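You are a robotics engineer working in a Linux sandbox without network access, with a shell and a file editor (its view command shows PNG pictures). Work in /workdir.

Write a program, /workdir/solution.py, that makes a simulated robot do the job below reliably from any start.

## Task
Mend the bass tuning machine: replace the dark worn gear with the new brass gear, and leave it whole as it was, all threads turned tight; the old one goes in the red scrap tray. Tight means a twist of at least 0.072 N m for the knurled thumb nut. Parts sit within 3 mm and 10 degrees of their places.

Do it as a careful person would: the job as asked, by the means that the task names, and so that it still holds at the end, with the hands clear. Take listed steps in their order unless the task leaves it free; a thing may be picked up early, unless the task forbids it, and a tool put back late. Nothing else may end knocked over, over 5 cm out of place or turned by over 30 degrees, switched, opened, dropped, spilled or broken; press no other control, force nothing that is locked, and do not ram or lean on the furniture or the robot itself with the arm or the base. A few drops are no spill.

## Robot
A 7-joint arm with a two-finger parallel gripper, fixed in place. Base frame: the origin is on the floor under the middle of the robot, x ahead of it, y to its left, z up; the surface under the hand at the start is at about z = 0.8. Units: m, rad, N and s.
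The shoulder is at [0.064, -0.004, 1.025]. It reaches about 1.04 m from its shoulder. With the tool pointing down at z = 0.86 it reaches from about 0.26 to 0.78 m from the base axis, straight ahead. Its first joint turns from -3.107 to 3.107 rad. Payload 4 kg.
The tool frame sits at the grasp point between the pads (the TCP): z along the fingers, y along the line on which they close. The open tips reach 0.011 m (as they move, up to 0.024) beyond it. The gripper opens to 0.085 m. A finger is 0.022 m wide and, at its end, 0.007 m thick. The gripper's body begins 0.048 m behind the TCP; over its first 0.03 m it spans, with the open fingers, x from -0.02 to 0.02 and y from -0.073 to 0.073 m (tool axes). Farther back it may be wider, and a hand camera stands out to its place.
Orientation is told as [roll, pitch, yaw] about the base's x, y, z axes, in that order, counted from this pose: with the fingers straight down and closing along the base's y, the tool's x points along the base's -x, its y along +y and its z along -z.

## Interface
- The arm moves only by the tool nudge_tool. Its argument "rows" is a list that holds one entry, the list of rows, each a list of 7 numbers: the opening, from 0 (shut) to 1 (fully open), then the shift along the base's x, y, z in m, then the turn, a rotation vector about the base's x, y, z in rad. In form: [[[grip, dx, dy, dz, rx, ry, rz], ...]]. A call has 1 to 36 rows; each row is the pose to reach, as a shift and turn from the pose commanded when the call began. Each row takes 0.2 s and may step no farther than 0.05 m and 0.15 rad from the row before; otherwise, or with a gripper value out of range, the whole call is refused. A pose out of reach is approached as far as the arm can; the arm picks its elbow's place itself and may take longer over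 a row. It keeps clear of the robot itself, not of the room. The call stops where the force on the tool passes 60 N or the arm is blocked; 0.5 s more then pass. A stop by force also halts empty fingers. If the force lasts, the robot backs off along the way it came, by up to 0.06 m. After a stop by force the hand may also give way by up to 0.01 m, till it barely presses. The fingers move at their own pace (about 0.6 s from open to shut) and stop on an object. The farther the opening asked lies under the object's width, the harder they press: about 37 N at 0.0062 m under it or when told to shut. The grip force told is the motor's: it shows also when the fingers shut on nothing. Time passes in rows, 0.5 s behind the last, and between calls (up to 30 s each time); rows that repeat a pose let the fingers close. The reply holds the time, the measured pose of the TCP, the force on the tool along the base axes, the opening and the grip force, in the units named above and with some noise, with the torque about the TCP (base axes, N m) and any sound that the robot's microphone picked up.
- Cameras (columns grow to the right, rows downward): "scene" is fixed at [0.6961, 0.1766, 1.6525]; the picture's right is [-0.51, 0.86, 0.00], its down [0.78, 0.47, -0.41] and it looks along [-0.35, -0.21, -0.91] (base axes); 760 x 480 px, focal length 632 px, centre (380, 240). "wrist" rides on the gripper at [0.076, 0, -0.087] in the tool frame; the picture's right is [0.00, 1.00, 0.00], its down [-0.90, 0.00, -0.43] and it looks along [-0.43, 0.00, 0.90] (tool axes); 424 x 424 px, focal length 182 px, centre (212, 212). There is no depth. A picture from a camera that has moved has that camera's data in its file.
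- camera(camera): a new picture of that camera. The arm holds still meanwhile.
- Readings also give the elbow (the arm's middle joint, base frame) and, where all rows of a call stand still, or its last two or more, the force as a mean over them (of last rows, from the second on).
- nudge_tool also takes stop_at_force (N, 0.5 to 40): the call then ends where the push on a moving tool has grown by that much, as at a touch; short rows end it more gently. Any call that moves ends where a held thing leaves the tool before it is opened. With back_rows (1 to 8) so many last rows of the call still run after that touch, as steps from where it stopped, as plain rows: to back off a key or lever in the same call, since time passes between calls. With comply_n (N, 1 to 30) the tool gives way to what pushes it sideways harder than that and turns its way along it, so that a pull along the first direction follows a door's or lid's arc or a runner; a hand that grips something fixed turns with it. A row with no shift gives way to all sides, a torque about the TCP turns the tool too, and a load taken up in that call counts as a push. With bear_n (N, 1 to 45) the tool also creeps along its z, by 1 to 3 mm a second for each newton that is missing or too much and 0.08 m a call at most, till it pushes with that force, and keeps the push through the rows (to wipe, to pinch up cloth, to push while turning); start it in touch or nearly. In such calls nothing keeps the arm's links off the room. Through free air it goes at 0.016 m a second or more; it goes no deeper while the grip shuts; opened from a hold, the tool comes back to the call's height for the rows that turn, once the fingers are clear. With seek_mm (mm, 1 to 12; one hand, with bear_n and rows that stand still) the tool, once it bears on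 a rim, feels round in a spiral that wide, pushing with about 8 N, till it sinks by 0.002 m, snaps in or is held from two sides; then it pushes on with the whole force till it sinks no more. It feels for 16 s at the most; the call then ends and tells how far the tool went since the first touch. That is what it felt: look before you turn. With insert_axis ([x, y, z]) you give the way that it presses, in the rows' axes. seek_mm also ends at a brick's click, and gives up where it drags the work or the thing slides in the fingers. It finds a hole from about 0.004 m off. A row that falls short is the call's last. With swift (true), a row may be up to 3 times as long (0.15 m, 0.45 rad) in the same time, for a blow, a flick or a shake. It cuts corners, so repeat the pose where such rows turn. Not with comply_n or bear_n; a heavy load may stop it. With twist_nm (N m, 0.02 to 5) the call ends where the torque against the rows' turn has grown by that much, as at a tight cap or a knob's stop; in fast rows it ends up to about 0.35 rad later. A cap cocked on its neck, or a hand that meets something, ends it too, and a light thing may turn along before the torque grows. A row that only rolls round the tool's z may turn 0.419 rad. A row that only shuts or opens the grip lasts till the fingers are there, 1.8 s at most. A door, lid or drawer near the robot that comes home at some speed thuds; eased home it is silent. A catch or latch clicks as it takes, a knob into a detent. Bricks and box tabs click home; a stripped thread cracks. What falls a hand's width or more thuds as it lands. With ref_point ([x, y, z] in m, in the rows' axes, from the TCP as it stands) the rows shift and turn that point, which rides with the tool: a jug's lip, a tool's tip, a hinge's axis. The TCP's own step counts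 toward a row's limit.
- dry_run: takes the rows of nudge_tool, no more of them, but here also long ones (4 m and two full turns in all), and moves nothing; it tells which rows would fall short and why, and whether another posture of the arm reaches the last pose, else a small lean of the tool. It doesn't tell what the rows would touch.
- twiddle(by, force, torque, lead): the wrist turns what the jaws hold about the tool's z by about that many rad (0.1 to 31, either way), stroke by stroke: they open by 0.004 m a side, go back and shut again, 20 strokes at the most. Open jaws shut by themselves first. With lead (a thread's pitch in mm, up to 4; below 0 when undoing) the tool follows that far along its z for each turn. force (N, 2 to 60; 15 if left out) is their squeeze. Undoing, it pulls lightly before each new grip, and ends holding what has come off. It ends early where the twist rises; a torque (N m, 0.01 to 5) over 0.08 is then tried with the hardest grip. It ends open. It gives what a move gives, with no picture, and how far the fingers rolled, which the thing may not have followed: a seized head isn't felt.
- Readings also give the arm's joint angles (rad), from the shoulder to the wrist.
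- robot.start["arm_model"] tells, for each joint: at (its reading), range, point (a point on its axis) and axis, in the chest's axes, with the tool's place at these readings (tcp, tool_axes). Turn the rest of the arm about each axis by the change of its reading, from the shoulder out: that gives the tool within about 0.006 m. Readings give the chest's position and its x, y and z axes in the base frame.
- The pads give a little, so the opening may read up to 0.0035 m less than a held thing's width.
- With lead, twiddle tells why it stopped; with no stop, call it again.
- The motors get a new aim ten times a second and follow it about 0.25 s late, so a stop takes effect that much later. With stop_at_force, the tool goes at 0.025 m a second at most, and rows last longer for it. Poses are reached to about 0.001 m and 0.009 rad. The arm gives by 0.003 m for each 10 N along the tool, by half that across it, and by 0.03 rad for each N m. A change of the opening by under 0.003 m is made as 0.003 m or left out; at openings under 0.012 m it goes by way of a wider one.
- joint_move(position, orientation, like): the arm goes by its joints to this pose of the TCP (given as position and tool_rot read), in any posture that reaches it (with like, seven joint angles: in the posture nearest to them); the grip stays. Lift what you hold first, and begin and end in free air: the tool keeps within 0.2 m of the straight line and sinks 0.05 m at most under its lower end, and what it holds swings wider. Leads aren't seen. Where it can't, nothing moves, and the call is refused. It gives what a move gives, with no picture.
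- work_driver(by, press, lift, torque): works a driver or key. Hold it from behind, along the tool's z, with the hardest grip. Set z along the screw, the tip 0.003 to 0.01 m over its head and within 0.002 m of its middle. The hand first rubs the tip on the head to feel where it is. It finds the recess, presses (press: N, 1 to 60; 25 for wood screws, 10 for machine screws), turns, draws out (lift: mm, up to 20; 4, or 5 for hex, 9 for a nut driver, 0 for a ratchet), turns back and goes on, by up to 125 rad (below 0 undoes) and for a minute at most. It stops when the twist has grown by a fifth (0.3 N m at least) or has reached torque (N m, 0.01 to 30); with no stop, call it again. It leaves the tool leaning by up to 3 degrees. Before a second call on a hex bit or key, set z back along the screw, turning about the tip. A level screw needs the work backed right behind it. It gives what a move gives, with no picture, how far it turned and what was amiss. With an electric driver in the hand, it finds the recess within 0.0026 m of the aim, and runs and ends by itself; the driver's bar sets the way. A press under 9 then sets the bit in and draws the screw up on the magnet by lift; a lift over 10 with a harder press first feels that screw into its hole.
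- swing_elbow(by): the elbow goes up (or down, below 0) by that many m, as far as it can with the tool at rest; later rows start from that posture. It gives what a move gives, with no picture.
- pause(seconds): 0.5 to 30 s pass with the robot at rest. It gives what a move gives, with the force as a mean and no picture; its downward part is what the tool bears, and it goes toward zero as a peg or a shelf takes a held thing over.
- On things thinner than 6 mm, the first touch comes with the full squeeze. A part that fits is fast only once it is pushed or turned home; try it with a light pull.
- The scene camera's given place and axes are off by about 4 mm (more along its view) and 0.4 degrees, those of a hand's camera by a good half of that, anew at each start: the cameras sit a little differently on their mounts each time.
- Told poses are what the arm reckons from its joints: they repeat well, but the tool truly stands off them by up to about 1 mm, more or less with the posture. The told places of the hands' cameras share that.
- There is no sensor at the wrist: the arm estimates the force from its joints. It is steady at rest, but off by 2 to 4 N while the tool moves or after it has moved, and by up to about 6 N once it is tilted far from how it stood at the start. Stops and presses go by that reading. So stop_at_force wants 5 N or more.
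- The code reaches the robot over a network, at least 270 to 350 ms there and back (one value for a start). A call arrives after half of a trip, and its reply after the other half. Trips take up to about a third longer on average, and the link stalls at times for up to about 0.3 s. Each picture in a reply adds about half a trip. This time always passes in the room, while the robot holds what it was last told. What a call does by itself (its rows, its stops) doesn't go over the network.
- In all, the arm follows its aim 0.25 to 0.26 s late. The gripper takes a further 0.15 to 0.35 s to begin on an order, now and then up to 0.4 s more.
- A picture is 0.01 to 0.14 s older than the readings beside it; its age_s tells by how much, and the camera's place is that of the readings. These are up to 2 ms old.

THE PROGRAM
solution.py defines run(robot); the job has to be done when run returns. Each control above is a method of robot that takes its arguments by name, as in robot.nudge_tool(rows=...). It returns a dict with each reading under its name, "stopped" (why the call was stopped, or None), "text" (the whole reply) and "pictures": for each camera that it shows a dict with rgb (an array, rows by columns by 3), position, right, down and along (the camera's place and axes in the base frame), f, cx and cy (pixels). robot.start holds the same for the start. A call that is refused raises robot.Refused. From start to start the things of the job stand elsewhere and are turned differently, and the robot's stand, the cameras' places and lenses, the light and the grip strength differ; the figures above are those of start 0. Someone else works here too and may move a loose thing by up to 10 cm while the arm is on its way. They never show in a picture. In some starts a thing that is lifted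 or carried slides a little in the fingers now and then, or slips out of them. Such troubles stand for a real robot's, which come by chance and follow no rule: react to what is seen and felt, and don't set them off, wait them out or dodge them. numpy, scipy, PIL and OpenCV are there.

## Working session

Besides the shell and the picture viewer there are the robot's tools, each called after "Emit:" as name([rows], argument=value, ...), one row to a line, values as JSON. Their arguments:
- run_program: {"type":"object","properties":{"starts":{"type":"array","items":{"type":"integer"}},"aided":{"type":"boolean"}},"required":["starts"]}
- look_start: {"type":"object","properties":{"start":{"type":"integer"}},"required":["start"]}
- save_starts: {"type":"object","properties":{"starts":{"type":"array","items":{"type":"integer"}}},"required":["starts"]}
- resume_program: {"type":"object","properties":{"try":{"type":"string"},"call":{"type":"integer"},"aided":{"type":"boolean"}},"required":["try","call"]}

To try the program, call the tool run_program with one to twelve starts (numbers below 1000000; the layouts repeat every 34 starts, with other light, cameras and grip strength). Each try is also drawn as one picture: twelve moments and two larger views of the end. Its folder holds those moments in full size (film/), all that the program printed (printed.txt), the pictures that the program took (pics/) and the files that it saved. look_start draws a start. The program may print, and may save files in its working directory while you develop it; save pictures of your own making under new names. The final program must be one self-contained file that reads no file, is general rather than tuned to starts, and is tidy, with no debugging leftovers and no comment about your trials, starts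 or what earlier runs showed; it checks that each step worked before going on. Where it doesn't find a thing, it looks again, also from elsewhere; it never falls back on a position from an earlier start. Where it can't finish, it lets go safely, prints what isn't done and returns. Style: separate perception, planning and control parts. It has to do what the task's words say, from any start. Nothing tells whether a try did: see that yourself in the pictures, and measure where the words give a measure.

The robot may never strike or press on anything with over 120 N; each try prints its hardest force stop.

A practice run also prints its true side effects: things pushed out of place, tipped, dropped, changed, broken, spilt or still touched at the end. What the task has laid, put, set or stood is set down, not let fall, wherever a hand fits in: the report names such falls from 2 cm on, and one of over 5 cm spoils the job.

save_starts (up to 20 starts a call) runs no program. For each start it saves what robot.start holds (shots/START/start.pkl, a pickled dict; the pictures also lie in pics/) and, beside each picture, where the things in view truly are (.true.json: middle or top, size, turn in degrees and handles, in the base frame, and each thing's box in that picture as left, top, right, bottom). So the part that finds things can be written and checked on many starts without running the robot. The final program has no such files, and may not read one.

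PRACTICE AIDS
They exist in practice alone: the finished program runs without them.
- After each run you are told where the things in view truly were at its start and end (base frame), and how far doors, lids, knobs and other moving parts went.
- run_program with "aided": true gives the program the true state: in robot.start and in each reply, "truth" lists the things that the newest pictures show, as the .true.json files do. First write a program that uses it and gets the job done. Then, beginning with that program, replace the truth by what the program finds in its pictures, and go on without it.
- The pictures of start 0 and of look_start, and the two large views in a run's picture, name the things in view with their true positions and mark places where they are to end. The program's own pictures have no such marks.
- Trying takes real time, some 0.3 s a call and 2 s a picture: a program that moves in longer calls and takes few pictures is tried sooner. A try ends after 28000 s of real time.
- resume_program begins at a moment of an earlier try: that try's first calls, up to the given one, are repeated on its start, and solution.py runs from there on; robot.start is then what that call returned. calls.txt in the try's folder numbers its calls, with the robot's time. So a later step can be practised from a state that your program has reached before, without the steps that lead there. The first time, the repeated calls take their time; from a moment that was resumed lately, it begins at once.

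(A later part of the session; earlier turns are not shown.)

```bash
cd /workdir; cat src/d_control.py
```

```text
# ======================================================================================
# Control
# ======================================================================================

THREAD_PITCH_MM = 0.8
THREAD_TURN = 40.0      # from the thread's start to the seat
START_TURN = 2.4        # how far the nut is turned on before the fingers first let go
TIGHT_NM = 0.17         # well over the 0.072 N m asked for, well under what harms the thread
TRAVEL = 0.105          # TCP height over the bench at which a held part clears everything
OVERHEAD = TRAVEL + CAMERA_UP
ATTEMPTS = 6


class Failure(Exception):
    """The job can't go on."""


class Dropped(Exception):
    """The part is not, or no longer, between the fingers."""


class Arm:
    """Moves the hand to absolute poses and watches over what it holds."""

    def __init__(self, robot):
        self.robot = robot
        self.reading = robot.start
        self.opening = FULL_OPENING
        self.held = None
        self._take_measured_pose()

    @property
    def position(self):
        return np.array(self.reading['position'], float)

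    @property
    def measured(self):
        rotation = Rotation.from_euler('xyz', self.reading['tool_rot'])
        up = rotation.apply([0, 0, 1])
        lean = np.array([-up[1], up[0]]) / np.sinc(np.arccos(min(up[2], 1.0)) / np.pi)
        yaw = (Rotation.from_rotvec([*lean, 0]).inv() * rotation).as_rotvec()[2]
        by_joint = easy_yaw(self.position) + self.reading['joint angles'][6]
        return Pose(self.position, by_joint + wrap(yaw - by_joint), lean)

    def _take_measured_pose(self):
        self.aim = self.measured
        self._calls = 1

    def move(self, goal=None, opening=None, step=0.035, hold=0, **options):
        """Go to a pose on an arc about the arm's base; returns why it was stopped, if it was."""
        start = self.aim
        if goal is None:
            goal = start
        elif goal.yaw != start.yaw:
            goal = replace(goal, yaw=easy_yaw(goal.xy) + wrap(goal.yaw - easy_yaw(goal.xy)))
        if opening is not None:
            self.opening = opening
        path = self._path(start, goal, step)
        path += path[-1:] * hold
        batch = 36 if abs(goal.yaw - start.yaw) < 2.5 else 18
        for first in range(0, len(path), batch):
            poses = path[first:first + batch]
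            undo = self.aim.rotation.inv()
            rows = [[self.opening / FULL_OPENING, *(pose.position - self.aim.position),
                     *(pose.rotation * undo).as_rotvec()] for pose in poses]
            self.reading = self.robot.nudge_tool(rows=[np.array(rows).tolist()], **options)
            if self.reading['stopped'] or 'bear_n' in options or 'out of reach' in self.reading['text']:
                self._take_measured_pose()
                break
            # Rows count from the commanded pose, which isn't told: track it through the readings.
            self._calls = min(self._calls + 1, 4)
            drift = (self.position - poses[-1].position) / self._calls
            self.aim = replace(poses[-1], position=poses[-1].position + drift)
        self._check_hold()
        return self.reading['stopped']

    @staticmethod
    def _path(start, goal, step):
        a, b = (np.r_[np.linalg.norm(p.xy - SHOULDER[:2]), azimuth(p.xy), p.position[2], p.yaw, p.lean]
                for p in (start, goal))
        change = b - a
        length = np.linalg.norm(change[:3] * [1, max(a[0], b[0]), 1])
        turn = abs(change[3]) + np.linalg.norm(change[4:])
        count = int(max(1, np.ceil(length / step), np.ceil(turn / 0.14)))
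        return [Pose(at_height(SHOULDER[:2] + q[0] * unit(q[1]), q[2]), q[3], q[4:])
                for q in np.linspace(a, b, count + 1)[1:]]

    def _check_hold(self):
        if self.held is None:
            return
        left = 'left the tool' in (self.reading['stopped'] or '')
        if left or self.reading['gripper_width'] < self.held.width - 0.012:
            self.held = None
            raise Dropped

    def go(self, goal, opening=None):
        """Move through free air; anything in the way is a failure."""
        for _ in range(2):
            stopped = self.move(goal, opening)
            if np.linalg.norm(self.position - goal.position) < 0.006:
                return
        raise Failure(f'the arm did not get to {np.round(goal.position, 3)}: {stopped}')

    def untwist(self):
        """High over the bench: take the plain posture, elbow up and every joint far from its ends."""
        position = self.position
        try:
            self.reading = self.robot.joint_move(
                position=position.tolist(), orientation=[0.0, 0.0, wrap(easy_yaw(position))],
                like=[azimuth(position), 0.4, 0.0, 1.4, 0.0, 1.35, 0.0])
        except self.robot.Refused:
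            return
        self._take_measured_pose()
        self._check_hold()

    def feel(self, goal, force=5):
        """Creep toward a pose; True if something was touched on the way.

        The force reading wanders, so a touch counts only when it is felt twice at one place.
        """
        stops = []
        while self.move(goal, step=0.002, hold=1, stop_at_force=force):
            stops.append(self.position)
            if len(stops) > 8 or len(stops) > 1 and np.linalg.norm(stops[-1] - stops[-2]) < 0.0008:
                return True
        return False

    def set_opening(self, opening):
        self.move(opening=opening, hold=3)

    def grip(self, part):
        self.set_opening(0.0)
        self.held = part
        self._check_hold()

    def release(self, room=ELBOW_ROOM):
        width, self.held = self.reading['gripper_width'], None
        self.set_opening(min(width + room, FULL_OPENING))

    def twiddle(self, **options):
        self.reading = self.robot.twiddle(**options)
        self.opening = self.reading['gripper_width']
        self._take_measured_pose()
        stopped = self.reading['stopped'] or ''
        if 'nothing' in stopped:
            raise Dropped
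        return stopped, self.reading['fingers rolled']

    def wait(self, seconds):
        self.reading = self.robot.pause(seconds=seconds)


class Job:
    """The repair, step by step."""

    def __init__(self, robot):
        self.robot = robot
        self.arm = Arm(robot)
        self.machine = None
        self.mount_error = np.zeros(6)
        self.overview = None            # the picture in which the machine was first spotted
        self.tray = None                # where the tray was last seen
        self.last_seen = {}             # part -> where it last lay off the post
        self.on_post = {NUT, WASHER, OLD_GEAR}

    def steps(self):
        return [('find the tuning machine', self.find_machine),
                ('find the brass gear and the scrap tray', self.take_stock),
                ('take off the thumb nut', lambda: self.take_off(NUT)),
                ('take off the washer', lambda: self.take_off(WASHER)),
                ('put the worn gear in the scrap tray', lambda: self.take_off(OLD_GEAR)),
                ('fit the brass gear', lambda: self.fit(NEW_GEAR)),
                ('fit the washer', lambda: self.fit(WASHER)),
                ('fit the thumb nut and turn it tight', lambda: self.fit(NUT))]

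    # ---- Getting about and looking ----

    @property
    def bench(self):
        return self.machine.bench if self.machine else NOMINAL_BENCH

    @property
    def work_yaw(self):
        """The yaw at which the fingers close along the worm, clear of it."""
        return self.machine.heading + np.pi

    def rise(self):
        aim, z = self.arm.aim, self.bench + TRAVEL
        lacking = (z - aim.position[2]) / aim.up[2]
        if lacking > 0.003:
            self.arm.move(aim.backed_off(min(0.035, lacking)), step=0.005)
        if lacking > 0.035:
            top = aim.backed_off(lacking)
            self.arm.go(top if in_reach(top) else reaching(top.xy, z, top.yaw))

    def travel(self, pose, opening=None):
        self.rise()
        self.arm.go(pose, opening)

    def over_post(self, opening=None):
        self.travel(reaching(self.machine.post, self.bench + TRAVEL, self.work_yaw), opening)

    def look(self, camera='wrist'):
        picture = self.robot.camera(camera=camera)['pictures'][camera]
        return View(picture, self.mount_error, True) if camera == 'wrist' else View(picture)

    def look_down_on(self, xy, yaw=None):
        self.travel(camera_over(xy, self.bench + OVERHEAD, yaw))
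        return self.look()

    def survey(self):
        """Ever more pictures of the bench: from the scene camera, and from the hand at several places."""
        yield self.look('scene')
        if self.machine:
            places = self.machine.to_world([(-0.08, 0), (-0.05, -0.2), (-0.05, 0.2), (0.08, -0.1),
                                            (-0.18, -0.1), (-0.18, 0.15)])
        else:
            places = SHOULDER[:2] + 0.55 * unit(azimuth(self.arm.position) * 0.3
                                                + np.array([0, 0.55, 1.1, -0.55, -1.1]))
        for xy in places:
            pose = camera_over(xy, self.bench + (0.27 if self.machine else 0.36))
            if in_reach(pose):
                self.travel(pose)
                yield self.look()
                yield self.look('scene')

    # ---- Finding things ----

    def find_machine(self):
        self.arm.untwist()
        for view in self.survey():
            for guess in spot_machines(view, NOMINAL_BENCH, SHOULDER[:2] + [0.25, 0], 0.75):
                if in_reach(upright(guess.post, NOMINAL_BENCH + 0.09, 0.0)) and self.confirm_machine(guess):
                    self.overview = view
                    return
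        raise Failure('the tuning machine is nowhere to be seen')

    def confirm_machine(self, guess):
        """Measure the machine from above and by touch, which also calibrates the wrist camera."""
        first_yaw = easy_yaw(guess.post) + np.pi / 2
        self.travel(camera_over(guess.post, max(self.arm.position[2] + CAMERA_UP - 0.1, guess.bench + 0.26),
                                first_yaw), FULL_OPENING)
        views = [self.look_down_on(guess.post, yaw=first_yaw)]
        nearer = spot_machines(views[0], guess.bench, guess.post, 0.03)
        if not nearer:
            return False
        guess = nearer[0]
        views += [self.look_down_on(guess.post, yaw=first_yaw - turn) for turn in (np.pi / 2, np.pi)]
        machine, _, share = max((measure_machine(views, replace(guess, heading=guess.heading + flip))
                                 for flip in (0.0, np.pi)), key=lambda fit: fit[2])
        if share < 0.8:
            return False
        self.machine = machine
        bench = machine.bench + self.feel_stack(NUT.top - 0.015) - NUT.top
        if abs(bench - machine.bench) > 0.012:
            raise Failure('no thumb nut can be felt on the post')
        self.machine, self.mount_error, _ = measure_machine(views, replace(machine, bench=bench))
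        return True

    def feel_stack(self, lowest=OLD_GEAR.seat - 0.003):
        """How high over the bench the parts on the post reach, felt on both sides of the stud."""
        self.over_post()
        self.arm.set_opening(0.012)
        self.arm.feel(upright(self.machine.post, self.bench + lowest + TIP_REACH, self.work_yaw))
        return self.arm.position[2] - TIP_REACH - self.bench

    def take_stock(self):
        self.find_tray()
        self.find_loose(NEW_GEAR)

    def find_tray(self):
        """Look down on the tray; returns the picture and the tray's outline."""
        def guesses():
            if self.tray is not None:
                yield self.tray
            for view in chain([self.overview], self.survey()):
                yield from spot_trays(view, self.machine)

        for xy in guesses():
            for _ in range(3):
                pose = camera_over(xy, self.bench + 0.2, self.work_yaw)
                if not in_reach(pose) or self.machine.to_local(xy)[0] > 0.16:
                    break
                self.travel(pose)
                view = self.look()
                outline = measure_tray(view, self.machine, xy)
                if outline is None:
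                    break
                middle = (outline.min(0) + outline.max(0)) / 2
                if np.linalg.norm(middle - xy) < 0.02:
                    self.tray = middle
                    return view, outline
                xy = middle
        raise Failure('the scrap tray is nowhere to be seen')

    def loose_rings(self, view, part, centre, half, least):
        """Sightings of the part, leaving out the stack on the post and its known look-alike."""
        twin = self.last_seen.get({WASHER: NUT, NUT: WASHER}.get(part))
        return [s for s in spot_rings(view, part, centre, half, self.bench + part.height, least)
                if np.any(np.abs(self.machine.to_local(s.xy)) > BLOCK[:2])
                and (twin is None or np.linalg.norm(s.xy - twin) > 0.014)]

    def find_loose(self, part):
        """Look down on a part that lies off the post; returns the picture and the sighting."""
        def guesses():
            if part in self.last_seen:
                yield self.last_seen[part]
            first = [] if part in self.last_seen else [self.overview]
            for view in chain(first, self.survey()):
                sightings = self.loose_rings(view, part, self.machine.to_world((-0.05, 0)), 0.38, 0.75)
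                yield from (s.xy for s in sightings[:2])

        tried = []
        for xy in guesses():
            if any(np.linalg.norm(xy - other) < 0.02 for other in tried):
                continue
            for _ in range(3):
                if not in_reach(camera_over(xy, self.bench + OVERHEAD)) or self.machine.to_local(xy)[0] > 0.3:
                    break
                tried.append(xy)
                view = self.look_down_on(xy)
                sightings = self.loose_rings(view, part, xy, 0.11, 0.8)
                if not sightings:
                    break
                best = max(sightings, key=lambda s: s.score - 3 * np.linalg.norm(s.xy - xy))
                if np.linalg.norm(best.xy - xy) < 0.02:
                    best = measure_ring(view, part, best)
                    self.last_seen[part] = best.xy
                    return view, best
                xy = best.xy
        raise Failure(f'the {part.name} is nowhere to be seen')

    # ---- Taking and putting down ----

    def take_from_post(self, part):
        top = self.feel_stack()
        if top < part.seat + 0.003:
            self.on_post.discard(part)
            raise Dropped
        underside = self.bench + max(top - part.height, part.seat)
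        pose = upright(self.machine.post, underside + GRIP_HEIGHT, self.work_yaw)
        self.arm.move(pose.at(self.arm.position[2] + 0.004))
        self.arm.set_opening(part.width + ELBOW_ROOM)
        if self.arm.feel(pose) and self.arm.position[2] > pose.position[2] + 0.002:
            raise Dropped
        if part is NUT:
            self.undo_nut(pose)
        self.arm.grip(part)
        self.on_post.discard(part)
        self.arm.move(self.arm.aim.at(self.bench + TRAVEL), step=0.004)

    def undo_nut(self, pose):
        undone = 0.0
        for _ in range(8):
            stopped, rolled = self.arm.twiddle(by=-25.0, lead=-THREAD_PITCH_MM, force=20)
            if 'come off' in stopped:
                return
            undone = min(undone - rolled * THREAD_PITCH_MM / 2000 / np.pi, 0.005)
            self.arm.move(replace(pose.at(pose.position[2] + undone), yaw=self.arm.aim.yaw))
        raise Failure('the thumb nut does not come off')

    def pick_up(self, part, plan=plan_grasp):
        """Find a loose part and shut the fingers on it; returns the grasp and the sighting."""
        for attempt in range(ATTEMPTS):
            view, sighting = self.find_loose(part)
            grasp = plan(part, sighting, find_obstacles(view, self.machine, sighting.xy, 0.11))
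            if grasp is None:
                raise Failure(f'the hand finds no room round the {part.name}')
            pose, near = grasp.pose, grasp.pose.backed_off(0.04)
            high = near.at(self.bench + TRAVEL)
            self.travel(high if in_reach(high) else reaching(high.xy, high.position[2], high.yaw),
                        part.width + ELBOW_ROOM)
            self.arm.go(near)
            if self.arm.feel(pose.backed_off(0.02)):
                continue
            view = self.look()
            again = spot_rings(view, part, sighting.xy, 0.012, sighting.top[2], 0.6)
            if not again or np.linalg.norm(measure_ring(view, part, again[0]).xy - sighting.xy) > 0.003 + 0.002 * attempt:
                continue
            if abs(grasp.tilt) > 0.1:
                self.arm.feel(pose.at(pose.position[2] + 0.002))
            self.arm.feel(pose.at(pose.position[2] - 0.005))
            rest = self.arm.position[2] + TIP_GAP - pose.position[2]
            if rest > 0.008:
                continue
            self.arm.move(pose.at(pose.position[2] + max(rest, -0.001) - 0.001 * abs(grasp.tilt)), hold=1)
            self.arm.grip(part)
            del self.last_seen[part]
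            return grasp, sighting
        raise Failure(f'the {part.name} could not be picked up')

    def park(self, part, tilt=0.0, room=0.07):
        """Set the held part down on a free piece of the bench, with the tilt it was taken at."""
        avoid = list(self.last_seen.values())
        for v in (0.0, -0.12, 0.12):
            zone = self.machine.to_world((-0.11, v))
            view = self.look_down_on(zone, self.work_yaw)
            xy = plan_parking(view, self.machine, find_obstacles(view, self.machine, zone, 0.3), avoid, room)
            if xy is None:
                continue
            if self.set_down(part, grasp_pose(xy, self.bench, self.work_yaw, tilt)):
                return
            avoid.append(xy)
        raise Failure(f'there is no free place to set the {part.name} down')

    def set_down(self, part, pose):
        """Lower the held part and let go of it, unless something stops it short of the pose."""
        self.travel(pose.at(self.bench + TRAVEL))
        self.arm.go(pose.at(pose.position[2] + 0.035))
        self.arm.feel(pose.at(pose.position[2] - 0.006))
        if self.arm.position[2] > pose.position[2] + 0.007:
            return False
        self.arm.release()
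        self.last_seen[part] = pose.backed_off(-TIP_REACH).xy
        self.rise()
        return True

    def right_nut(self):
        """Stand the nut on its rim, from where it topples onto its collar: right way up."""
        grasp, sighting = self.pick_up(NUT, plan_tipping)
        if not self.set_down(NUT, tipped_pose(sighting.xy, self.bench, grasp.pose.yaw)):
            self.park(NUT, grasp.tilt)

    def scrap(self, part):
        """Lay the held gear in the tray, and see that it lies there."""
        for _ in range(ATTEMPTS):
            view, outline = self.find_tray()
            pose = plan_scrapping(outline, find_obstacles(view, self.machine, self.tray, 0.15), self.machine)
            if pose is None:
                raise Failure('the hand finds no way into the scrap tray')
            gear = pose.backed_off(-GRIP_HEIGHT).xy
            self.travel(reaching(pose.xy, self.bench + TRAVEL, pose.yaw))
            self.arm.go(pose.at(self.bench + 0.075))
            if not tray_still_there(self.look(), self.machine, outline):
                continue
            over_floor = pose.position[2] - GRIP_HEIGHT < self.bench + (TRAY_FLOOR + TRAY_RIM) / 2
            self.arm.feel(pose.at(pose.position[2] - 0.005 * over_floor))
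            if self.arm.position[2] > pose.position[2] + 0.006:
                continue
            self.arm.release(0.006)
            self.arm.move(self.arm.aim.at(self.bench + 0.075), step=0.005)
            self.last_seen[part] = gear
            if not self.lies_in_tray(part):
                raise Dropped
            return
        raise Failure('the worn gear could not be laid in the scrap tray')

    def lies_in_tray(self, part):
        view, outline = self.find_tray()
        z = self.bench + TRAY_FLOOR + part.height
        return any(depth_inside(outline, s.xy) > 0.005 for s in spot_rings(view, part, self.tray, 0.07, z, 0.45))

    def after_drop(self, part):
        """Let a lost part come to rest, and note where to look for it first."""
        self.last_seen.setdefault(part, self.arm.position[:2])
        self.arm.wait(1.5)
        if self.arm.reading['gripper_width'] < 0.012:
            self.arm.set_opening(part.width + ELBOW_ROOM)
        if self.feel_stack() > part.seat + 0.003:
            self.on_post.add(part)
            del self.last_seen[part]
        else:
            self.on_post.discard(part)

    def take_off(self, part):
        """Take a part off the post: the worn gear for the scrap tray, the others to be set aside."""
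        for _ in range(ATTEMPTS):
            try:
                tilt = 0.0
                if part in self.on_post:
                    self.take_from_post(part)
                else:
                    tilt = self.pick_up(part)[0].tilt
                return self.scrap(part) if part is OLD_GEAR else self.park(part, tilt)
            except Dropped:
                self.after_drop(part)
        raise Failure(f'the {part.name} keeps getting away')

    # ---- Putting the machine together ----

    def fit(self, part):
        """Put a part on the post and check by touch that it is home; if not, begin anew."""
        would_not_go = False
        for _ in range(ATTEMPTS):
            try:
                if part in self.on_post:
                    if part is not NUT and self.is_home(part):
                        return
                    self.take_from_post(part)
                if self.arm.held:
                    self.park(part, room=0.11)
                if would_not_go and part is NUT:
                    self.right_nut()
                would_not_go = False
                offset, turn = self.take_true(part)
                if self.put_on(part, offset, turn) and self.is_home(part):
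                    return
                would_not_go = True
            except Dropped:
                self.after_drop(part)
        raise Failure(f'the {part.name} does not go home on the post')

    def is_home(self, part):
        return abs(self.feel_stack() - part.top) < 0.0012

    def take_true(self, part):
        """Take a part and bring it to the machine, anew till it sits level and unshifted in the hand.

        Returns how far along the pads its middle is from the TCP, and the turn of its bore.
        """
        for _ in range(ATTEMPTS):
            grasp, sighting = self.pick_up(part)
            if grasp.true_to_post:
                offset = (sighting.xy - self.arm.position[:2]) @ unit(self.arm.aim.yaw)
                before = self.see_held(part)
                self.travel(upright(self.machine.to_world((-0.04, 0)), self.bench + TRAVEL, self.work_yaw))
                after = self.see_held(part)
                if before is None or after is None:
                    return offset, 0.0
                if np.linalg.norm(after.xy - before.xy) < 0.0025 and abs(after.turn) < 0.2:
                    return offset, after.turn
            self.park(part, grasp.tilt)
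        raise Failure(f'the {part.name} does not stay put in the hand')

    def see_held(self, part):
        """A sighting of the held part from the TCP, in the level hand's own axes; or None."""
        view, pose = self.look(), self.arm.measured
        sightings = spot_rings(view, part, pose.xy, 0.009, pose.position[2] - GRIP_HEIGHT + part.height, 0.4)
        if not sightings:
            return None
        seen = measure_ring(view, part, sightings[0])
        return replace(seen, top=at_height(turned(seen.xy - pose.xy, -pose.yaw), 0.0),
                       turn=wrap(seen.turn - pose.yaw, np.pi / 2) if part.square else 0.0)

    def put_on(self, part, offset, turn):
        """Lower the held part over the post and drive it home; False if it won't go."""
        yaw = self.work_yaw + (START_TURN / 2 if part is NUT else -turn)
        xy = self.machine.post - offset * unit(yaw)
        home = self.bench + part.seat + GRIP_HEIGHT
        self.travel(upright(xy, self.bench + TRAVEL - 0.002, yaw))
        self.arm.feel(upright(xy, home - 0.006, yaw), force=6)
        if not (self.start_thread(home) if part is NUT else self.seek_seat(part, home)):
            return False
        self.on_post.add(part)
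        if part is NUT:
            return self.tighten_nut(home)
        self.arm.release()
        return True

    def seek_seat(self, part, home):
        """Feel round, and turn a square bore to and fro, till the TCP has sunk to home."""
        for twist in (0.0, 0.08, -0.16, 0.24):
            if self.arm.position[2] < home + 0.002:
                break
            if part.square:
                self.arm.move(replace(self.arm.aim, yaw=self.arm.aim.yaw + twist))
            self.arm.move(hold=1, bear_n=8, seek_mm=3)
            self.arm.feel(self.arm.aim.at(home - 0.006), force=6)
        return self.arm.position[2] < home + 0.002

    def start_thread(self, home):
        """Find the stud with the held nut and turn it on a little; True if it then resists a pull."""
        self.arm.move(hold=1, bear_n=6, seek_mm=3)
        if self.arm.position[2] < home + 0.0005:        # upside down, it slides past the thread
            return False
        aim = self.arm.aim
        self.arm.move(upright(aim.xy, aim.position[2], aim.yaw - START_TURN), bear_n=5)
        z = self.arm.position[2]
        self.arm.move(self.arm.aim.at(z + 0.007), step=0.002, hold=1, stop_at_force=8)
        if self.arm.position[2] > z + 0.002:
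            return False
        self.arm.move(hold=3, bear_n=3)
        return True

    def tighten_nut(self, home):
        """Run the nut down till a fresh stroke at the full twist no longer turns it."""
        self.arm.held = None
        start, total = self.arm.position[2], 0.0
        for _ in range(10):
            stopped, rolled = self.arm.twiddle(by=25.0, lead=THREAD_PITCH_MM, force=20, torque=TIGHT_NM)
            if 'torque asked' in stopped and rolled < 0.4:
                return True
            total += rolled
            if total > 1.5 * THREAD_TURN:
                break
            z = max(start - total * THREAD_PITCH_MM / 2000 / np.pi, home + 0.002)
            self.arm.move(upright(self.machine.post, z, self.arm.aim.yaw))
        return False

    # ---- Ending ----

    def stand_clear(self):
        """Set down whatever is still held and take the hand away."""
        if self.arm.held:
            try:
                self.park(self.arm.held)
            except (Failure, Dropped):
                self.arm.held = None
                self.arm.feel(self.arm.aim.at(self.bench + TIP_REACH))
                self.arm.release()
        self.rise()
        xy = self.machine.to_world((-0.15, 0)) if self.machine else self.arm.aim.xy
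        self.travel(reaching(xy, self.bench + 0.22, easy_yaw(xy)), FULL_OPENING)


def run(robot):
    job = Job(robot)
    steps = job.steps()
    try:
        while steps:
            steps[0][1]()
            steps.pop(0)
        print('Done: the brass gear is in, the nut is tight and the worn gear lies in the tray.')
    except (Failure, robot.Refused) as trouble:
        print(f'Stopped: {trouble}. Not done: ' + '; '.join(name for name, _ in steps) + '.')
    try:
        job.stand_clear()
    except (Failure, robot.Refused) as trouble:
        print(f'The hand could not be taken clear: {trouble}.')
```

```bash
cd /workdir; cat src/z_dev.py; cat dev/build.sh dev/exp.sh dev/lg.sh dev/e1.py; ls; ls dev; ls tries 2>/dev/null | tail -20
```

```text
# ---- development harness (not part of the final file)
import pickle, traceback, functools, time as _time
_LOG = open('log.txt', 'w'); _SHOTS = []; _STACK = []; _N = [0]; _J = np.zeros(4)
_NAMES = dict(old='dark worn gear', new='new brass gear', washer='white thrust washer', nut='knurled thumb nut', tray='red scrap tray')
np.set_printoptions(precision=4, suppress=True, linewidth=200)
def _log(*a): _LOG.write(' '.join(map(str, a)) + '\n'); _LOG.flush()
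def _short(x):
    if isinstance(x, Part): return x.name
    if isinstance(x, (View, Job)) or callable(x): return ''
    if isinstance(x, np.ndarray) and x.size > 6: return f'<{len(x)}>'
    if isinstance(x, (tuple, list)): return '[' + ' '.join(filter(None, map(_short, x))) + ']'
    if isinstance(x, float): return f'{x:.4f}'
    if isinstance(x, Sighting): return f'S({x.top} {np.degrees(x.turn):.0f} {x.score:.2f})'
    if isinstance(x, Pose): return f'P({x.position} {x.yaw:.2f} {np.round(x.lean, 2)})'
    if isinstance(x, Grasp): return f'G({_short(x.pose)} {x.true_to_post})'
    if isinstance(x, Machine): return f'M({x.post} {np.degrees(x.heading):.1f} {x.bench:.4f})'
    return str(x)
def _trace(f, enter):
    @functools.wraps(f)
    def g(*a, **k):
        if enter: _log('>' * (len(_STACK) + 1), f.__name__, _short(a)); _STACK.append(f.__name__)
        try: r = f(*a, **k)
        except Exception as e: _log('!!', f.__name__, repr(e)); raise
        finally:
            if enter: _STACK.pop()
        if r is not None or not enter: _log('  =', f.__name__, _short(r))
        return r
    return g
for _n in [n for n in vars(Job) if callable(getattr(Job, n)) and n not in ('__init__', 'steps', 'rise', 'travel', 'look', 'look_down_on', 'survey', 'over_post', 'loose_rings', 'is_home')]: setattr(Job, _n, _trace(getattr(Job, _n), True))
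for _n in [n for n in list(globals()) if n.startswith(('spot_', 'measure_', 'plan_'))]: globals()[_n] = _trace(globals()[_n], False)
Job.pick_up.__wrapped__.__defaults__ = (plan_grasp,)
class _Spy:
    def __init__(s, r): s.r = r; s.start = r.start; s.Refused = r.Refused; s.last = r.start
    def __getattr__(s, name):
        def call(**k):
            r = getattr(s.r, name)(**k); _N[0] += 1
            if name == 'camera':
                T = {t['name']: t for t in r.get('truth', [])}
                _SHOTS.append(dict(n=_N[0], tag=(_STACK or ['-'])[-1], cam=k['camera'], pic=r['pictures'][k['camera']], pos=s.last['position'], rot=s.last['tool_rot'], truth=T))
                _log(f'    #{_N[0]} SHOT{len(_SHOTS) - 1}', k['camera'], *[f"{a}{T[n]['centre']}/{T[n]['yaw']:.0f}/{T[n]['tilt']}" for a, n in _NAMES.items() if n in T])
            elif name != 'dry_run':
                s.last = l = r; j = r['joint angles']; _J[:] = np.maximum(_J, np.abs([j[0] - azimuth(r['position']), j[2], j[4], j[6]])) if _N[0] > 1 else 0
                o = {a: b for a, b in k.items() if a != 'rows'}
                _log(f'    #{_N[0]}', name[:5], o or '', 't', l['time'], l['position'], l['tool_rot'], 'F', l['wrist_force'], 'w', l['gripper_width'], l['grasp_force'], l.get('fingers rolled', ''), (l['stopped'] or '')[:70], l.get('sound', ''))
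            return r
        return call
_run = run
def run(robot):
    try:
        _spy = _Spy(robot); _run(_spy)
        if 'truth' in robot.start: _STACK.append('END'); _spy.camera(camera='wrist')
    except Exception: _log(traceback.format_exc()); print(traceback.format_exc()[-600:])
    finally: _log('JOINTS', _J.round(1)); pickle.dump(_SHOTS, open('shots.pkl', 'wb'))
#!/bin/bash
cd /workdir/src
if [ "$1" = final ]; then cat a_*.py b_*.py c_*.py d_*.py > ../solution.py; else cat a_*.py b_*.py c_*.py d_*.py z_dev.py > ../solution.py; fi
python -c "compile(open('../solution.py').read(),'s','exec')" && wc -l ../solution.py
#!/bin/bash
# exp.sh file : solution = src + experiment tail + harness
cd /workdir/src; cat a_*.py b_*.py c_*.py d_*.py $1 z_dev.py > ../solution.py; python -c "compile(open('../solution.py').read(),'s','exec')"
#!/bin/bash
# lg.sh run from to : log lines between two call numbers
awk -v a=$2 -v b=$3 '{ if (match($0,/^ +#[0-9]+/)) n=substr($1,2)+0; if (n>=a && n<=b) print }' /workdir/runs/$1/log.txt | sed "s/stopped in row/ST/; s/: the force on.*//; s/{'stop_at_force': \(.\)}/f\1/; s/nudge //; s/, /,/g" | cut -c1-${4:-210}

def run(robot):
    job = Job(robot); arm = job.arm
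    job.machine = m = Machine(np.array([0.7146, 0.0197]), 0.002, 0.8002)
    job.mount_error = np.array([0.0001, -0.001, 0.0019, -0.0031, -0.0016, -0.0008])
    job.on_post = {NEW_GEAR, WASHER}; job.last_seen[NUT] = np.array([0.6149, -0.071]); arm.opening = 0.012
    job.tighten_nut = lambda home: (_log('SAY caught'), arm.move(upright(arm.aim.xy, arm.aim.position[2] + 0.001, arm.aim.yaw + 3.0)), arm.move(arm.aim.at(0.905), step=0.004), job.on_post.discard(NUT), job.park(NUT, room=0.11), 1 / 0)
    try: job.fit(NUT)
    except ZeroDivisionError: pass
    for k in range(4):
        job.right_nut()
    job.find_loose(NUT)
dev
pics
runs
shots
solution.py
src
start0
view
P.py
aided.py
base.py
build.sh
crop.py
e1.py
exp.sh
fit1.py
fit2.py
geo.py
lg.sh
mont.py
sh.py
show.py
slide.py
slips.py
sm.py
t1.py
t2.py
t3.py
t4.py
t5.py
t6.py
t8.py
tr.py
```

```bash
cd /workdir; ls runs | tail -30; dev/lg.sh 022_start19 0 140 220
```

```text
013_start10
014_start10
014_start11
014_start14
014_start2
014_start3
014_start32
014_start5
014_start6
014_start8
014_start9
015_start9
016_start9
017_start6
018_start12
018_start13
018_start15
018_start16
018_start17
018_start18
018_start19
018_start20
018_start26
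018_start31
018_start8
018_start9
019_start13
020_start19
021_start19
022_start19
> fit [thumb nut]
>> take_true [thumb nut]
>>> pick_up [thumb nut]
>>>> find_loose [thumb nut]
    #1  t 509.3 [0.5403,-0.0608,0.9052] [0.003,-0.001,3.014] F [-0.1,3.6,-0.2] w 0.0115 0.0   
    #2 SHOT0 wrist
  = spot_rings [S([ 0.6149 -0.071   0.8112] 0 1.00)]
  = measure_ring S([ 0.6152 -0.071   0.8112] 0 1.00)
  = find_loose [S([ 0.6152 -0.071   0.8112] 0 1.00)]
  = plan_grasp G(P([ 0.6152 -0.071   0.8254] 3.01 [-0. -0.]) True)
    #3  t 511.3 [0.6154,-0.0718,0.9044] [0.003,-0.005,3.014] F [1.3,0.6,-0.1] w 0.0288 0.0   
    #4  t 512.6 [0.6146,-0.0709,0.865] [0.003,-0.002,3.014] F [0.5,1.5,-1.8] w 0.0288 0.0   
    #5 f5 t 515.7 [0.6155,-0.071,0.8451] [0.003,-0.002,3.014] F [1.5,2.7,-2.4] w 0.0288 0.0   
    #6 SHOT1 wrist
  = spot_rings [S([ 0.6172 -0.071   0.8112] 0 0.98)]
  = measure_ring S([ 0.6161 -0.0712  0.8112] 0 0.98)
    #7 f5 t 520.0 [0.6153,-0.0708,0.8237] [0.002,-0.002,3.014] F [0.8,2.3,-1.8] w 0.0288 0.1  ST 14
    #8 f5 t 521.5 [0.6153,-0.0708,0.8237] [0.003,-0.002,3.014] F [0.9,2.4,-2.2] w 0.0288 0.0  ST 3
    #9  t 522.8 [0.6157,-0.0707,0.8249] [0.003,-0.002,3.014] F [1.2,3.0,-2.5] w 0.0288 0.1   
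    #10  t 524.8 [0.6157,-0.0707,0.8249] [0.003,-0.002,3.014] F [1.2,2.9,-2.6] w 0.0177 29.4   
  = pick_up [G(P([ 0.6152 -0.071   0.8254] 3.01 [-0. -0.]) True) S([ 0.6152 -0.071   0.8112] 0 1.00)]
>>> see_held [thumb nut]
    #11 SHOT2 wrist old[0.705,0.185,0.808]/-90/0 new[0.715,0.02,0.849]/179/0 washer[0.715,0.02,0.856]/-112/0 nut[0.615,-0.071,0.805]/-104/180 tray[0.704,0.186,0.81]/-72/0
  = spot_rings [S([ 0.6167 -0.0717  0.8107] 0 0.95)]
  = measure_ring S([ 0.6157 -0.0712  0.8107] 0 0.95)
  = see_held S([-0.      0.0005  0.    ] 0 0.95)
    #12  t 527.8 [0.6155,-0.0706,0.8602] [0.003,-0.002,3.014] F [0.8,1.3,-1.5] w 0.0177 29.9   
    #13  t 529.0 [0.6149,-0.0708,0.9055] [0.003,-0.002,3.014] F [0.9,3.6,-0.4] w 0.0177 29.2   
    #14  t 530.7 [0.6746,0.0196,0.9053] [0.002,0.002,-3.141] F [-0.7,1.4,-0.9] w 0.0177 30.1   
>>> see_held [thumb nut]
    #15 SHOT3 wrist old[0.705,0.185,0.808]/-90/0 new[0.715,0.02,0.849]/179/0 washer[0.715,0.02,0.856]/-112/0 nut[0.674,0.02,0.886]/-97/180 tray[0.704,0.186,0.81]/-72/0
  = spot_rings [S([0.6756 0.0186 0.8911] 0 0.68)]
  = measure_ring S([0.6745 0.0196 0.8911] 0 0.68)
  = see_held S([ 0.0001 -0.      0.    ] 0 0.68)
  = take_true [0.0004 0.0000]
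>> put_on [thumb nut 0.0004 0.0000]
    #16  t 533.9 [0.7151,0.0188,0.9033] [0.0,-0.002,-1.94] F [0.8,1.4,0.0] w 0.0177 30.2   
    #17 f6 t 537.5 [0.7146,0.0197,0.8839] [0.0,-0.002,-1.942] F [-0.1,2.8,-0.4] w 0.0177 30.1  ST 14
    #18 f6 t 539.1 [0.7147,0.0197,0.8839] [0.0,-0.002,-1.942] F [-0.4,2.6,0.0] w 0.0177 29.9  ST 4
>>> start_thread [0.8844]
    #19 {'bear_n': 6,'seek_mm': 3} t 545.4 [0.7155,0.0202,0.8836] [-0.005,-0.007,-1.946] F [-0.1,1.7,-0.6] w 0.0177 29.4  ST 2: it sank and bears again,or is held from two sides;  
  = start_thread False
  = put_on False
>> park [thumb nut]
    #20  t 547.3 [0.7162,0.02,0.9048] [-0.005,-0.007,-1.946] F [-0.4,0.4,-1.6] w 0.0177 29.8   
    #21  t 550.0 [0.5284,0.0196,0.9054] [0.0,-0.002,-3.138] F [1.3,3.7,-0.3] w 0.0177 29.7   
    #22 SHOT4 wrist old[0.705,0.185,0.808]/-90/0 new[0.715,0.02,0.849]/179/0 washer[0.716,0.02,0.856]/-112/0 nut[0.529,0.019,0.886]/-124/180 tray[0.704,0.186,0.81]/-72/0
  = plan_parking [0.5646 0.0194]
>>> set_down [thumb nut P([0.5646 0.0194 0.8254] 3.14 [ 0. -0.])]
    #23  t 551.8 [0.5652,0.0193,0.9045] [0.0,-0.002,-3.138] F [0.2,0.7,0.0] w 0.0177 29.6   
    #24  t 553.1 [0.5655,0.0197,0.8606] [0.0,0.002,-3.138] F [-0.5,0.7,-0.2] w 0.0177 30.1   
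    #25 f5 t 555.6 [0.565,0.0194,0.8426] [0.0,0.002,-3.138] F [0.3,1.0,0.0] w 0.0 24.2  ST 10: the held thing left the tool; the commanded pose is 
!! set_down Dropped()
!! park Dropped()
>> after_drop [thumb nut]
    #26 pause {'seconds': 1.5} t 557.9 [0.5651,0.0194,0.8426] [0.0,0.002,-3.138] F [0.2,0.6,-0.3] w 0.0 24.3   
    #27  t 560.0 [0.5651,0.0194,0.8426] [0.0,0.002,-3.138] F [0.3,0.6,-0.3] w 0.0288 0.0   
>>> feel_stack []
    #28  t 562.4 [0.5649,0.0195,0.8776] [0.001,0.002,-3.138] F [-0.2,0.8,-1.1] w 0.0288 0.1   
    #29  t 563.6 [0.5654,0.0195,0.9061] [0.0,0.004,-3.138] F [0.0,1.9,-1.1] w 0.0288 0.0   
    #30  t 565.5 [0.714,0.0198,0.904] [0.002,-0.002,-3.139] F [0.9,1.8,-2.3] w 0.0288 0.0   
    #31  t 567.5 [0.714,0.0193,0.9049] [0.001,0.002,-3.138] F [1.2,2.3,-1.8] w 0.012 0.1   
    #32 f5 t 571.0 [0.7146,0.0203,0.8835] [0.001,0.002,-3.138] F [1.5,2.5,1.5] w 0.012 0.0  ST 13
    #33 f5 t 572.5 [0.7145,0.0203,0.8835] [0.001,0.0,-3.138] F [1.9,3.1,1.6] w 0.012 0.1  ST 4
  = feel_stack 0.0596
>> right_nut []
>>> pick_up [thumb nut]
>>>> find_loose [thumb nut]
    #34  t 574.4 [0.7152,0.02,0.9051] [0.001,0.002,-3.138] F [0.3,2.7,-0.4] w 0.012 0.1   
    #35  t 576.6 [0.4891,0.0162,0.9045] [0.0,0.005,-3.105] F [1.5,0.2,0.5] w 0.012 0.0   
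    #36 SHOT5 wrist old[0.705,0.185,0.808]/-90/0 new[0.715,0.02,0.849]/179/0 washer[0.715,0.02,0.856]/-112/0 nut[0.564,0.02,0.805]/-114/180 tray[0.704,0.186,0.81]/-72/0
  = spot_rings [S([0.564  0.0194 0.8112] 0 1.00)]
  = measure_ring S([0.5642 0.0193 0.8112] 0 1.00)
  = find_loose [S([0.5642 0.0193 0.8112] 0 1.00)]
  = plan_tipping G(P([0.5647 0.0045 0.8254] 4.75 [0.87 0.03]) False)
    #37  t 581.7 [0.5664,-0.0264,0.9056] [-0.003,0.873,-1.536] F [0.4,3.2,-0.5] w 0.0288 0.0   
    #38  t 582.9 [0.566,-0.0262,0.8502] [-0.007,0.874,-1.538] F [-1.9,1.9,-0.5] w 0.0288 0.0   
    #39 f5 t 586.0 [0.565,-0.0111,0.8379] [-0.007,0.873,-1.539] F [2.4,1.2,-0.4] w 0.0288 0.1   
    #40 SHOT6 wrist old[0.705,0.185,0.808]/-90/0 new[0.715,0.02,0.849]/179/0 washer[0.715,0.02,0.856]/-112/0 nut[0.564,0.02,0.805]/-114/180 tray[0.704,0.186,0.81]/-72/0
  = spot_rings [S([0.5642 0.0193 0.8112] 0 1.00)]
  = measure_ring S([0.5643 0.0192 0.8112] 0 1.00)
    #41 f5 t 589.6 [0.5649,0.0046,0.8275] [-0.007,0.873,-1.539] F [0.9,1.6,-0.5] w 0.0288 0.0   
    #42 f5 t 591.4 [0.5647,0.0045,0.8236] [-0.005,0.872,-1.538] F [0.0,1.2,1.0] w 0.0288 0.2  ST 5
    #43 f5 t 593.0 [0.5647,0.0043,0.8236] [-0.004,0.872,-1.536] F [0.0,1.6,1.0] w 0.0288 0.0  ST 3
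    #44  t 594.2 [0.5648,0.0044,0.8236] [-0.004,0.872,-1.536] F [0.1,1.5,0.6] w 0.0288 0.1   
    #45  t 596.3 [0.5649,0.0043,0.824] [-0.002,0.874,-1.534] F [0.6,1.9,1.7] w 0.0168 30.0   
  = pick_up [G(P([0.5647 0.0045 0.8254] 4.75 [0.87 0.03]) False) S([0.5642 0.0193 0.8112] 0 1.00)]
>>> set_down [thumb nut P([0.5635 0.036  0.8262] 4.75 [-0.78 -0.03])]
    #46  t 598.7 [0.5658,-0.022,0.847] [-0.002,0.873,-1.536] F [0.7,1.8,1.0] w 0.0168 29.9   
    #47  t 600.2 [0.5684,-0.093,0.9054] [-0.003,0.873,-1.536] F [-0.9,1.4,0.8] w 0.0168 29.5   
    #48  t 603.4 [0.5641,0.0359,0.9058] [0.002,-0.785,-1.534] F [1.2,1.7,-1.8] w 0.0168 29.1   
    #49  t 604.7 [0.564,0.0364,0.8606] [0.0,-0.785,-1.532] F [3.0,2.7,-2.3] w 0.0168 30.2   
    #50 f5 t 609.7 [0.5633,0.0363,0.825] [0.0,-0.784,-1.532] F [2.7,4.6,-0.8] w 0.0168 30.3  ST 21
    #51 f5 t 611.3 [0.5631,0.0365,0.825] [-0.002,-0.784,-1.532] F [2.6,4.7,-1.4] w 0.0168 30.3  ST 4
    #52  t 613.3 [0.5633,0.0364,0.825] [0.0,-0.784,-1.532] F [2.9,4.4,-2.0] w 0.0276 0.1   
    #53  t 615.8 [0.5626,0.0613,0.85] [0.0,-0.784,-1.532] F [1.5,2.4,-2.0] w 0.0276 0.1   
    #54  t 617.2 [0.5602,0.1162,0.9049] [0.0,-0.782,-1.53] F [2.5,3.1,-1.8] w 0.0276 0.0   
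  = set_down True
>> take_true [thumb nut]
>>> pick_up [thumb nut]
>>>> find_loose [thumb nut]
    #55  t 621.4 [0.4885,0.0162,0.905] [0.0,0.003,-3.103] F [2.2,1.9,-0.4] w 0.0276 0.0   
    #56 SHOT7 wrist old[0.705,0.185,0.808]/-90/0 new[0.715,0.02,0.849]/179/0 washer[0.715,0.02,0.856]/-112/0 nut[0.564,0.016,0.808]/-179/90 tray[0.704,0.186,0.81]/-72/0
  = spot_rings []
    #57 SHOT8 scene old[0.705,0.185,0.808]/-90/0 new[0.715,0.02,0.849]/179/0 washer[0.715,0.02,0.856]/-112/0 nut[0.564,0.016,0.808]/-179/90 tray[0.704,0.186,0.81]/-72/0
  = spot_rings [S([ 0.8916 -0.2334  0.8112] 0 0.84) S([ 0.8836 -0.1814  0.8112] 0 0.83) S([0.3396 0.2676 0.8112] 0 0.78)]
    #58  t 626.5 [0.8185,-0.2127,0.9048] [0.002,0.288,2.869] F [0.8,1.2,0.4] w 0.0276 0.0   
    #59 SHOT9 wrist old[0.705,0.185,0.808]/-90/0 new[0.715,0.02,0.849]/179/0 washer[0.715,0.02,0.856]/-112/0 nut[0.564,0.016,0.808]/-179/90
  = spot_rings []
    #60  t 628.3 [0.8093,-0.1654,0.9052] [0.001,0.23,2.922] F [-0.5,2.6,0.6] w 0.0276 0.0   
    #61 SHOT10 wrist old[0.705,0.185,0.808]/-90/0 new[0.715,0.02,0.849]/179/0 washer[0.715,0.02,0.856]/-112/0 nut[0.564,0.016,0.808]/-179/90
  = spot_rings [S([ 0.8866 -0.1844  0.8112] 0 0.81)]
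  = measure_ring S([ 0.8869 -0.185   0.8112] 0 0.81)
  = find_loose [S([ 0.8869 -0.185   0.8112] 0 0.81)]
  = plan_grasp G(P([ 0.8757 -0.1746  0.8278] 2.40 [-0.3  -0.33]) False)
    #62  t 630.8 [0.8627,-0.1632,0.9048] [-0.208,0.328,2.362] F [0.3,2.8,0.4] w 0.0276 0.0   
    #63  t 632.2 [0.8629,-0.1629,0.8639] [0.003,0.45,2.397] F [1.0,1.3,0.6] w 0.0276 0.1   
    #64 f5 t 635.5 [0.8694,-0.1688,0.8458] [0.003,0.45,2.397] F [1.4,1.7,0.8] w 0.0276 0.0   
    #65 SHOT11 wrist old[0.705,0.185,0.808]/-90/0 new[0.715,0.02,0.849]/179/0 washer[0.715,0.02,0.856]/-112/0 nut[0.564,0.016,0.808]/-179/90
  = spot_rings [S([ 0.8859 -0.184   0.8112] 0 0.80)]
  = measure_ring S([ 0.8862 -0.1846  0.8112] 0 0.80)
    #66 f5 t 639.0 [0.8756,-0.1748,0.8314] [0.003,0.452,2.397] F [0.0,2.3,3.5] w 0.0276 0.1   
    #67 f5 t 641.1 [0.8755,-0.174,0.8261] [0.002,0.449,2.396] F [1.0,1.7,1.7] w 0.0276 0.1  ST 5
    #68 f5 t 642.6 [0.8757,-0.1742,0.8261] [0.0,0.45,2.396] F [-0.5,2.7,4.5] w 0.0276 0.5   
    #69  t 643.8 [0.8757,-0.1745,0.8261] [0.0,0.45,2.396] F [1.3,2.8,3.2] w 0.0281 0.4   
    #70  t 646.0 [0.8752,-0.1763,0.8267] [0.0,0.452,2.395] F [1.0,1.2,4.3] w 0.0179 29.9   
  = pick_up [G(P([ 0.8757 -0.1746  0.8278] 2.40 [-0.3  -0.33]) False) S([ 0.8869 -0.185   0.8112] 0 0.81)]
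>>> park [thumb nut 0.4500]
    #71  t 648.5 [0.8652,-0.1643,0.8577] [-0.002,0.45,2.396] F [2.0,2.3,-1.6] w 0.0179 29.5   
    #72  t 649.9 [0.8473,-0.149,0.9033] [-0.002,0.45,2.396] F [0.1,1.6,-1.1] w 0.0179 30.0   
    #73  t 653.0 [0.5284,0.0186,0.9053] [-0.003,0.005,-3.138] F [1.1,1.0,-2.2] w 0.0179 29.6   
    #74 SHOT12 wrist old[0.705,0.185,0.808]/-90/0 new[0.715,0.02,0.849]/179/0 washer[0.715,0.02,0.856]/-112/0 nut[0.564,0.016,0.808]/-179/90 tray[0.704,0.186,0.81]/-72/0
  = plan_parking [0.6045 0.0795]
>>>> set_down [thumb nut P([0.5942 0.0795 0.8278] 3.14 [ 0.   -0.45])]
    #75  t 655.3 [0.5934,0.0782,0.9042] [-0.002,0.449,-3.14] F [0.7,1.9,1.9] w 0.0 21.6  ST 4: the held thing left the tool; the commanded pose is  
!! set_down Dropped()
!! park Dropped()
!! take_true Dropped()
>> after_drop [thumb nut]
    #76 pause {'seconds': 1.5} t 657.6 [0.5934,0.0781,0.9042] [-0.002,0.45,-3.14] F [1.0,2.5,2.2] w 0.0 22.1   
    #77  t 659.9 [0.5934,0.0781,0.9042] [-0.002,0.45,-3.14] F [1.0,2.5,2.1] w 0.0288 0.1   
>>> feel_stack []
    #78  t 661.9 [0.7146,0.0198,0.9058] [-0.002,-0.004,-3.136] F [-1.1,2.1,-1.8] w 0.0288 0.0   
    #79  t 663.9 [0.7146,0.0198,0.9053] [-0.002,-0.002,-3.136] F [-1.6,2.5,-1.2] w 0.012 0.0   
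    #80 f5 t 667.8 [0.7145,0.0197,0.8833] [-0.002,-0.004,-3.136] F [0.5,0.7,-1.6] w 0.012 0.0  ST 15
    #81 f5 t 669.3 [0.7145,0.0197,0.8833] [-0.002,-0.004,-3.136] F [0.2,0.8,-1.6] w 0.012 0.0  ST 4
  = feel_stack 0.0594
>> take_true [thumb nut]
>>> pick_up [thumb nut]
>>>> find_loose [thumb nut]
    #82  t 671.2 [0.715,0.0199,0.9057] [-0.002,-0.002,-3.136] F [-0.5,1.0,-1.9] w 0.012 0.1   
    #83  t 673.4 [0.5179,0.0672,0.9049] [0.003,0.005,-2.999] F [-0.1,1.9,0.2] w 0.012 0.0   
    #84 SHOT13 wrist old[0.705,0.185,0.808]/-90/0 new[0.715,0.02,0.849]/179/0 washer[0.715,0.02,0.856]/-112/0 nut[0.564,0.016,0.808]/-179/90 tray[0.704,0.186,0.81]/-72/0
  = spot_rings []
    #85 SHOT14 scene old[0.705,0.185,0.808]/-90/0 new[0.715,0.02,0.849]/179/0 washer[0.715,0.02,0.856]/-112/0 nut[0.564,0.016,0.808]/-179/90 tray[0.704,0.186,0.81]/-72/0
  = spot_rings [S([0.3396 0.2676 0.8112] 0 0.77) S([0.7166 0.0056 0.8112] 0 0.77)]
    #86  t 678.0 [0.284,0.2149,0.9045] [0.004,0.009,-2.381] F [1.4,1.7,0.6] w 0.012 0.1   
    #87 SHOT15 wrist old[0.705,0.185,0.808]/-90/0 new[0.715,0.02,0.849]/179/0 washer[0.715,0.02,0.856]/-112/0 tray[0.704,0.186,0.81]/-72/0
  = spot_rings []
    #88  t 681.8 [0.5581,0.0162,0.982] [-0.004,0.0,-3.112] F [-0.8,0.4,-2.6] w 0.012 0.0   
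    #89 SHOT16 wrist old[0.705,0.185,0.808]/-90/0 new[0.715,0.02,0.849]/179/0 washer[0.715,0.02,0.856]/-112/0 nut[0.564,0.016,0.808]/-179/90 tray[0.704,0.186,0.81]/-72/0
  = spot_rings []
    #90 SHOT17 scene old[0.705,0.185,0.808]/-90/0 new[0.715,0.02,0.849]/179/0 washer[0.715,0.02,0.856]/-112/0 nut[0.564,0.016,0.808]/-179/90 tray[0.704,0.186,0.81]/-72/0
  = spot_rings [S([0.3396 0.2676 0.8112] 0 0.77)]
    #91  t 685.9 [0.5925,-0.1594,0.9841] [-0.002,0.003,2.847] F [0.5,1.8,-1.9] w 0.012 0.1   
    #92 SHOT18 wrist old[0.705,0.185,0.808]/-90/0 new[0.715,0.02,0.849]/179/0 washer[0.715,0.02,0.856]/-112/0 nut[0.564,0.016,0.808]/-179/90 tray[0.704,0.186,0.81]/-72/0
  = spot_rings []
    #93 SHOT19 scene old[0.705,0.185,0.808]/-90/0 new[0.715,0.02,0.849]/179/0 washer[0.715,0.02,0.856]/-112/0 nut[0.564,0.016,0.808]/-179/90 tray[0.704,0.186,0.81]/-72/0
  = spot_rings [S([0.7176 0.0046 0.8112] 0 0.90) S([0.3396 0.2676 0.8112] 0 0.78)]
    #94  t 690.9 [0.5927,0.1938,0.9827] [0.005,0.002,-2.796] F [1.5,0.6,-2.1] w 0.012 0.1   
    #95 SHOT20 wrist old[0.705,0.185,0.808]/-90/0 new[0.715,0.02,0.849]/179/0 washer[0.715,0.02,0.856]/-112/0 nut[0.564,0.016,0.808]/-179/90 tray[0.704,0.186,0.81]/-72/0
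  = spot_rings []
    #96 SHOT21 scene old[0.705,0.185,0.808]/-90/0 new[0.715,0.02,0.849]/179/0 washer[0.715,0.02,0.856]/-112/0 nut[0.564,0.016,0.808]/-179/90 tray[0.704,0.186,0.81]/-72/0
  = spot_rings [S([0.3396 0.2676 0.8112] 0 0.78)]
    #97  t 695.8 [0.7198,-0.0721,0.9831] [0.0,0.002,3.028] F [-1.3,3.9,-1.9] w 0.012 0.1   
    #98 SHOT22 wrist old[0.705,0.185,0.808]/-90/0 new[0.715,0.02,0.849]/179/0 washer[0.715,0.02,0.856]/-112/0 tray[0.704,0.186,0.81]/-72/0
  = spot_rings []
    #99 SHOT23 scene old[0.705,0.185,0.808]/-90/0 new[0.715,0.02,0.849]/179/0 washer[0.715,0.02,0.856]/-112/0 nut[0.564,0.016,0.808]/-179/90 tray[0.704,0.186,0.81]/-72/0
  = spot_rings [S([0.3396 0.2676 0.8112] 0 0.78)]
    #100  t 700.4 [0.4595,-0.0677,0.9834] [0.002,0.005,2.97] F [2.0,0.5,0.9] w 0.012 0.0   
    #101 SHOT24 wrist old[0.705,0.185,0.808]/-90/0 new[0.715,0.02,0.849]/179/0 washer[0.715,0.02,0.856]/-112/0 nut[0.564,0.016,0.808]/-179/90 tray[0.704,0.186,0.81]/-72/0
  = spot_rings []
    #102 SHOT25 scene old[0.705,0.185,0.808]/-90/0 new[0.715,0.02,0.849]/179/0 washer[0.715,0.02,0.856]/-112/0 nut[0.564,0.016,0.808]/-179/90 tray[0.704,0.186,0.81]/-72/0
  = spot_rings [S([0.3396 0.2676 0.8112] 0 0.78)]
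    #103  t 705.4 [0.4638,0.1437,0.9839] [0.0,0.005,-2.807] F [1.4,1.0,-1.3] w 0.012 0.1   
    #104 SHOT26 wrist old[0.705,0.185,0.808]/-90/0 new[0.715,0.02,0.849]/179/0 washer[0.715,0.02,0.856]/-112/0 nut[0.564,0.016,0.808]/-179/90 tray[0.704,0.186,0.81]/-72/0
  = spot_rings []
    #105 SHOT27 scene old[0.705,0.185,0.808]/-90/0 new[0.715,0.02,0.849]/179/0 washer[0.715,0.02,0.856]/-112/0 nut[0.564,0.016,0.808]/-179/90 tray[0.704,0.186,0.81]/-72/0
  = spot_rings [S([0.3396 0.2676 0.8112] 0 0.77)]
!! find_loose Failure('the thumb nut is nowhere to be seen')
!! pick_up Failure('the thumb nut is nowhere to be seen')
!! take_true Failure('the thumb nut is nowhere to be seen')
!! fit Failure('the thumb nut is nowhere to be seen')
Traceback (most recent call last):
  File "solution.py",line 1330,in run
    _spy = _Spy(robot); _run(_spy)
                        ~~~~^^^^^^
  File "solution.py",line 1274,in run
    try: job.fit(NUT)
         ~~~~~~~^^^^^
  File "solution.py",line 1302,in g
    try: r = f(*a,**k)
             ~^^^^^^^^^
  File "solution.py",line 1142,in fit
    offset,turn = self.take_true(part)
                   ~~~~~~~~~~~~~~^^^^^^
  File "solution.py",line 1302,in g
    try: r = f(*a,**k)
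             ~^^^^^^^^^
  File "solution.py",line 1159,in take_true
    grasp,sighting = self.pick_up(part)
                      ~~~~~~~~~~~~^^^^^^
  File "solution.py",line 1302,in g
    try: r = f(*a,**k)
             ~^^^^^^^^^
  File "solution.py",line 1012,in pick_up
    view,sighting = self.find_loose(part)
                     ~~~~~~~~~~~~~~~^^^^^^
  File "solution.py",line 1302,in g
    try: r = f(*a,**k)
             ~^^^^^^^^^
  File "solution.py",line 978,in find_loose
    raise Failure(f'the {part.name} is nowhere to be seen')
<run_path>.Failure: the thumb nut is nowhere to be seen

JOINTS [0.8 0.7 0.7 2.1]
```

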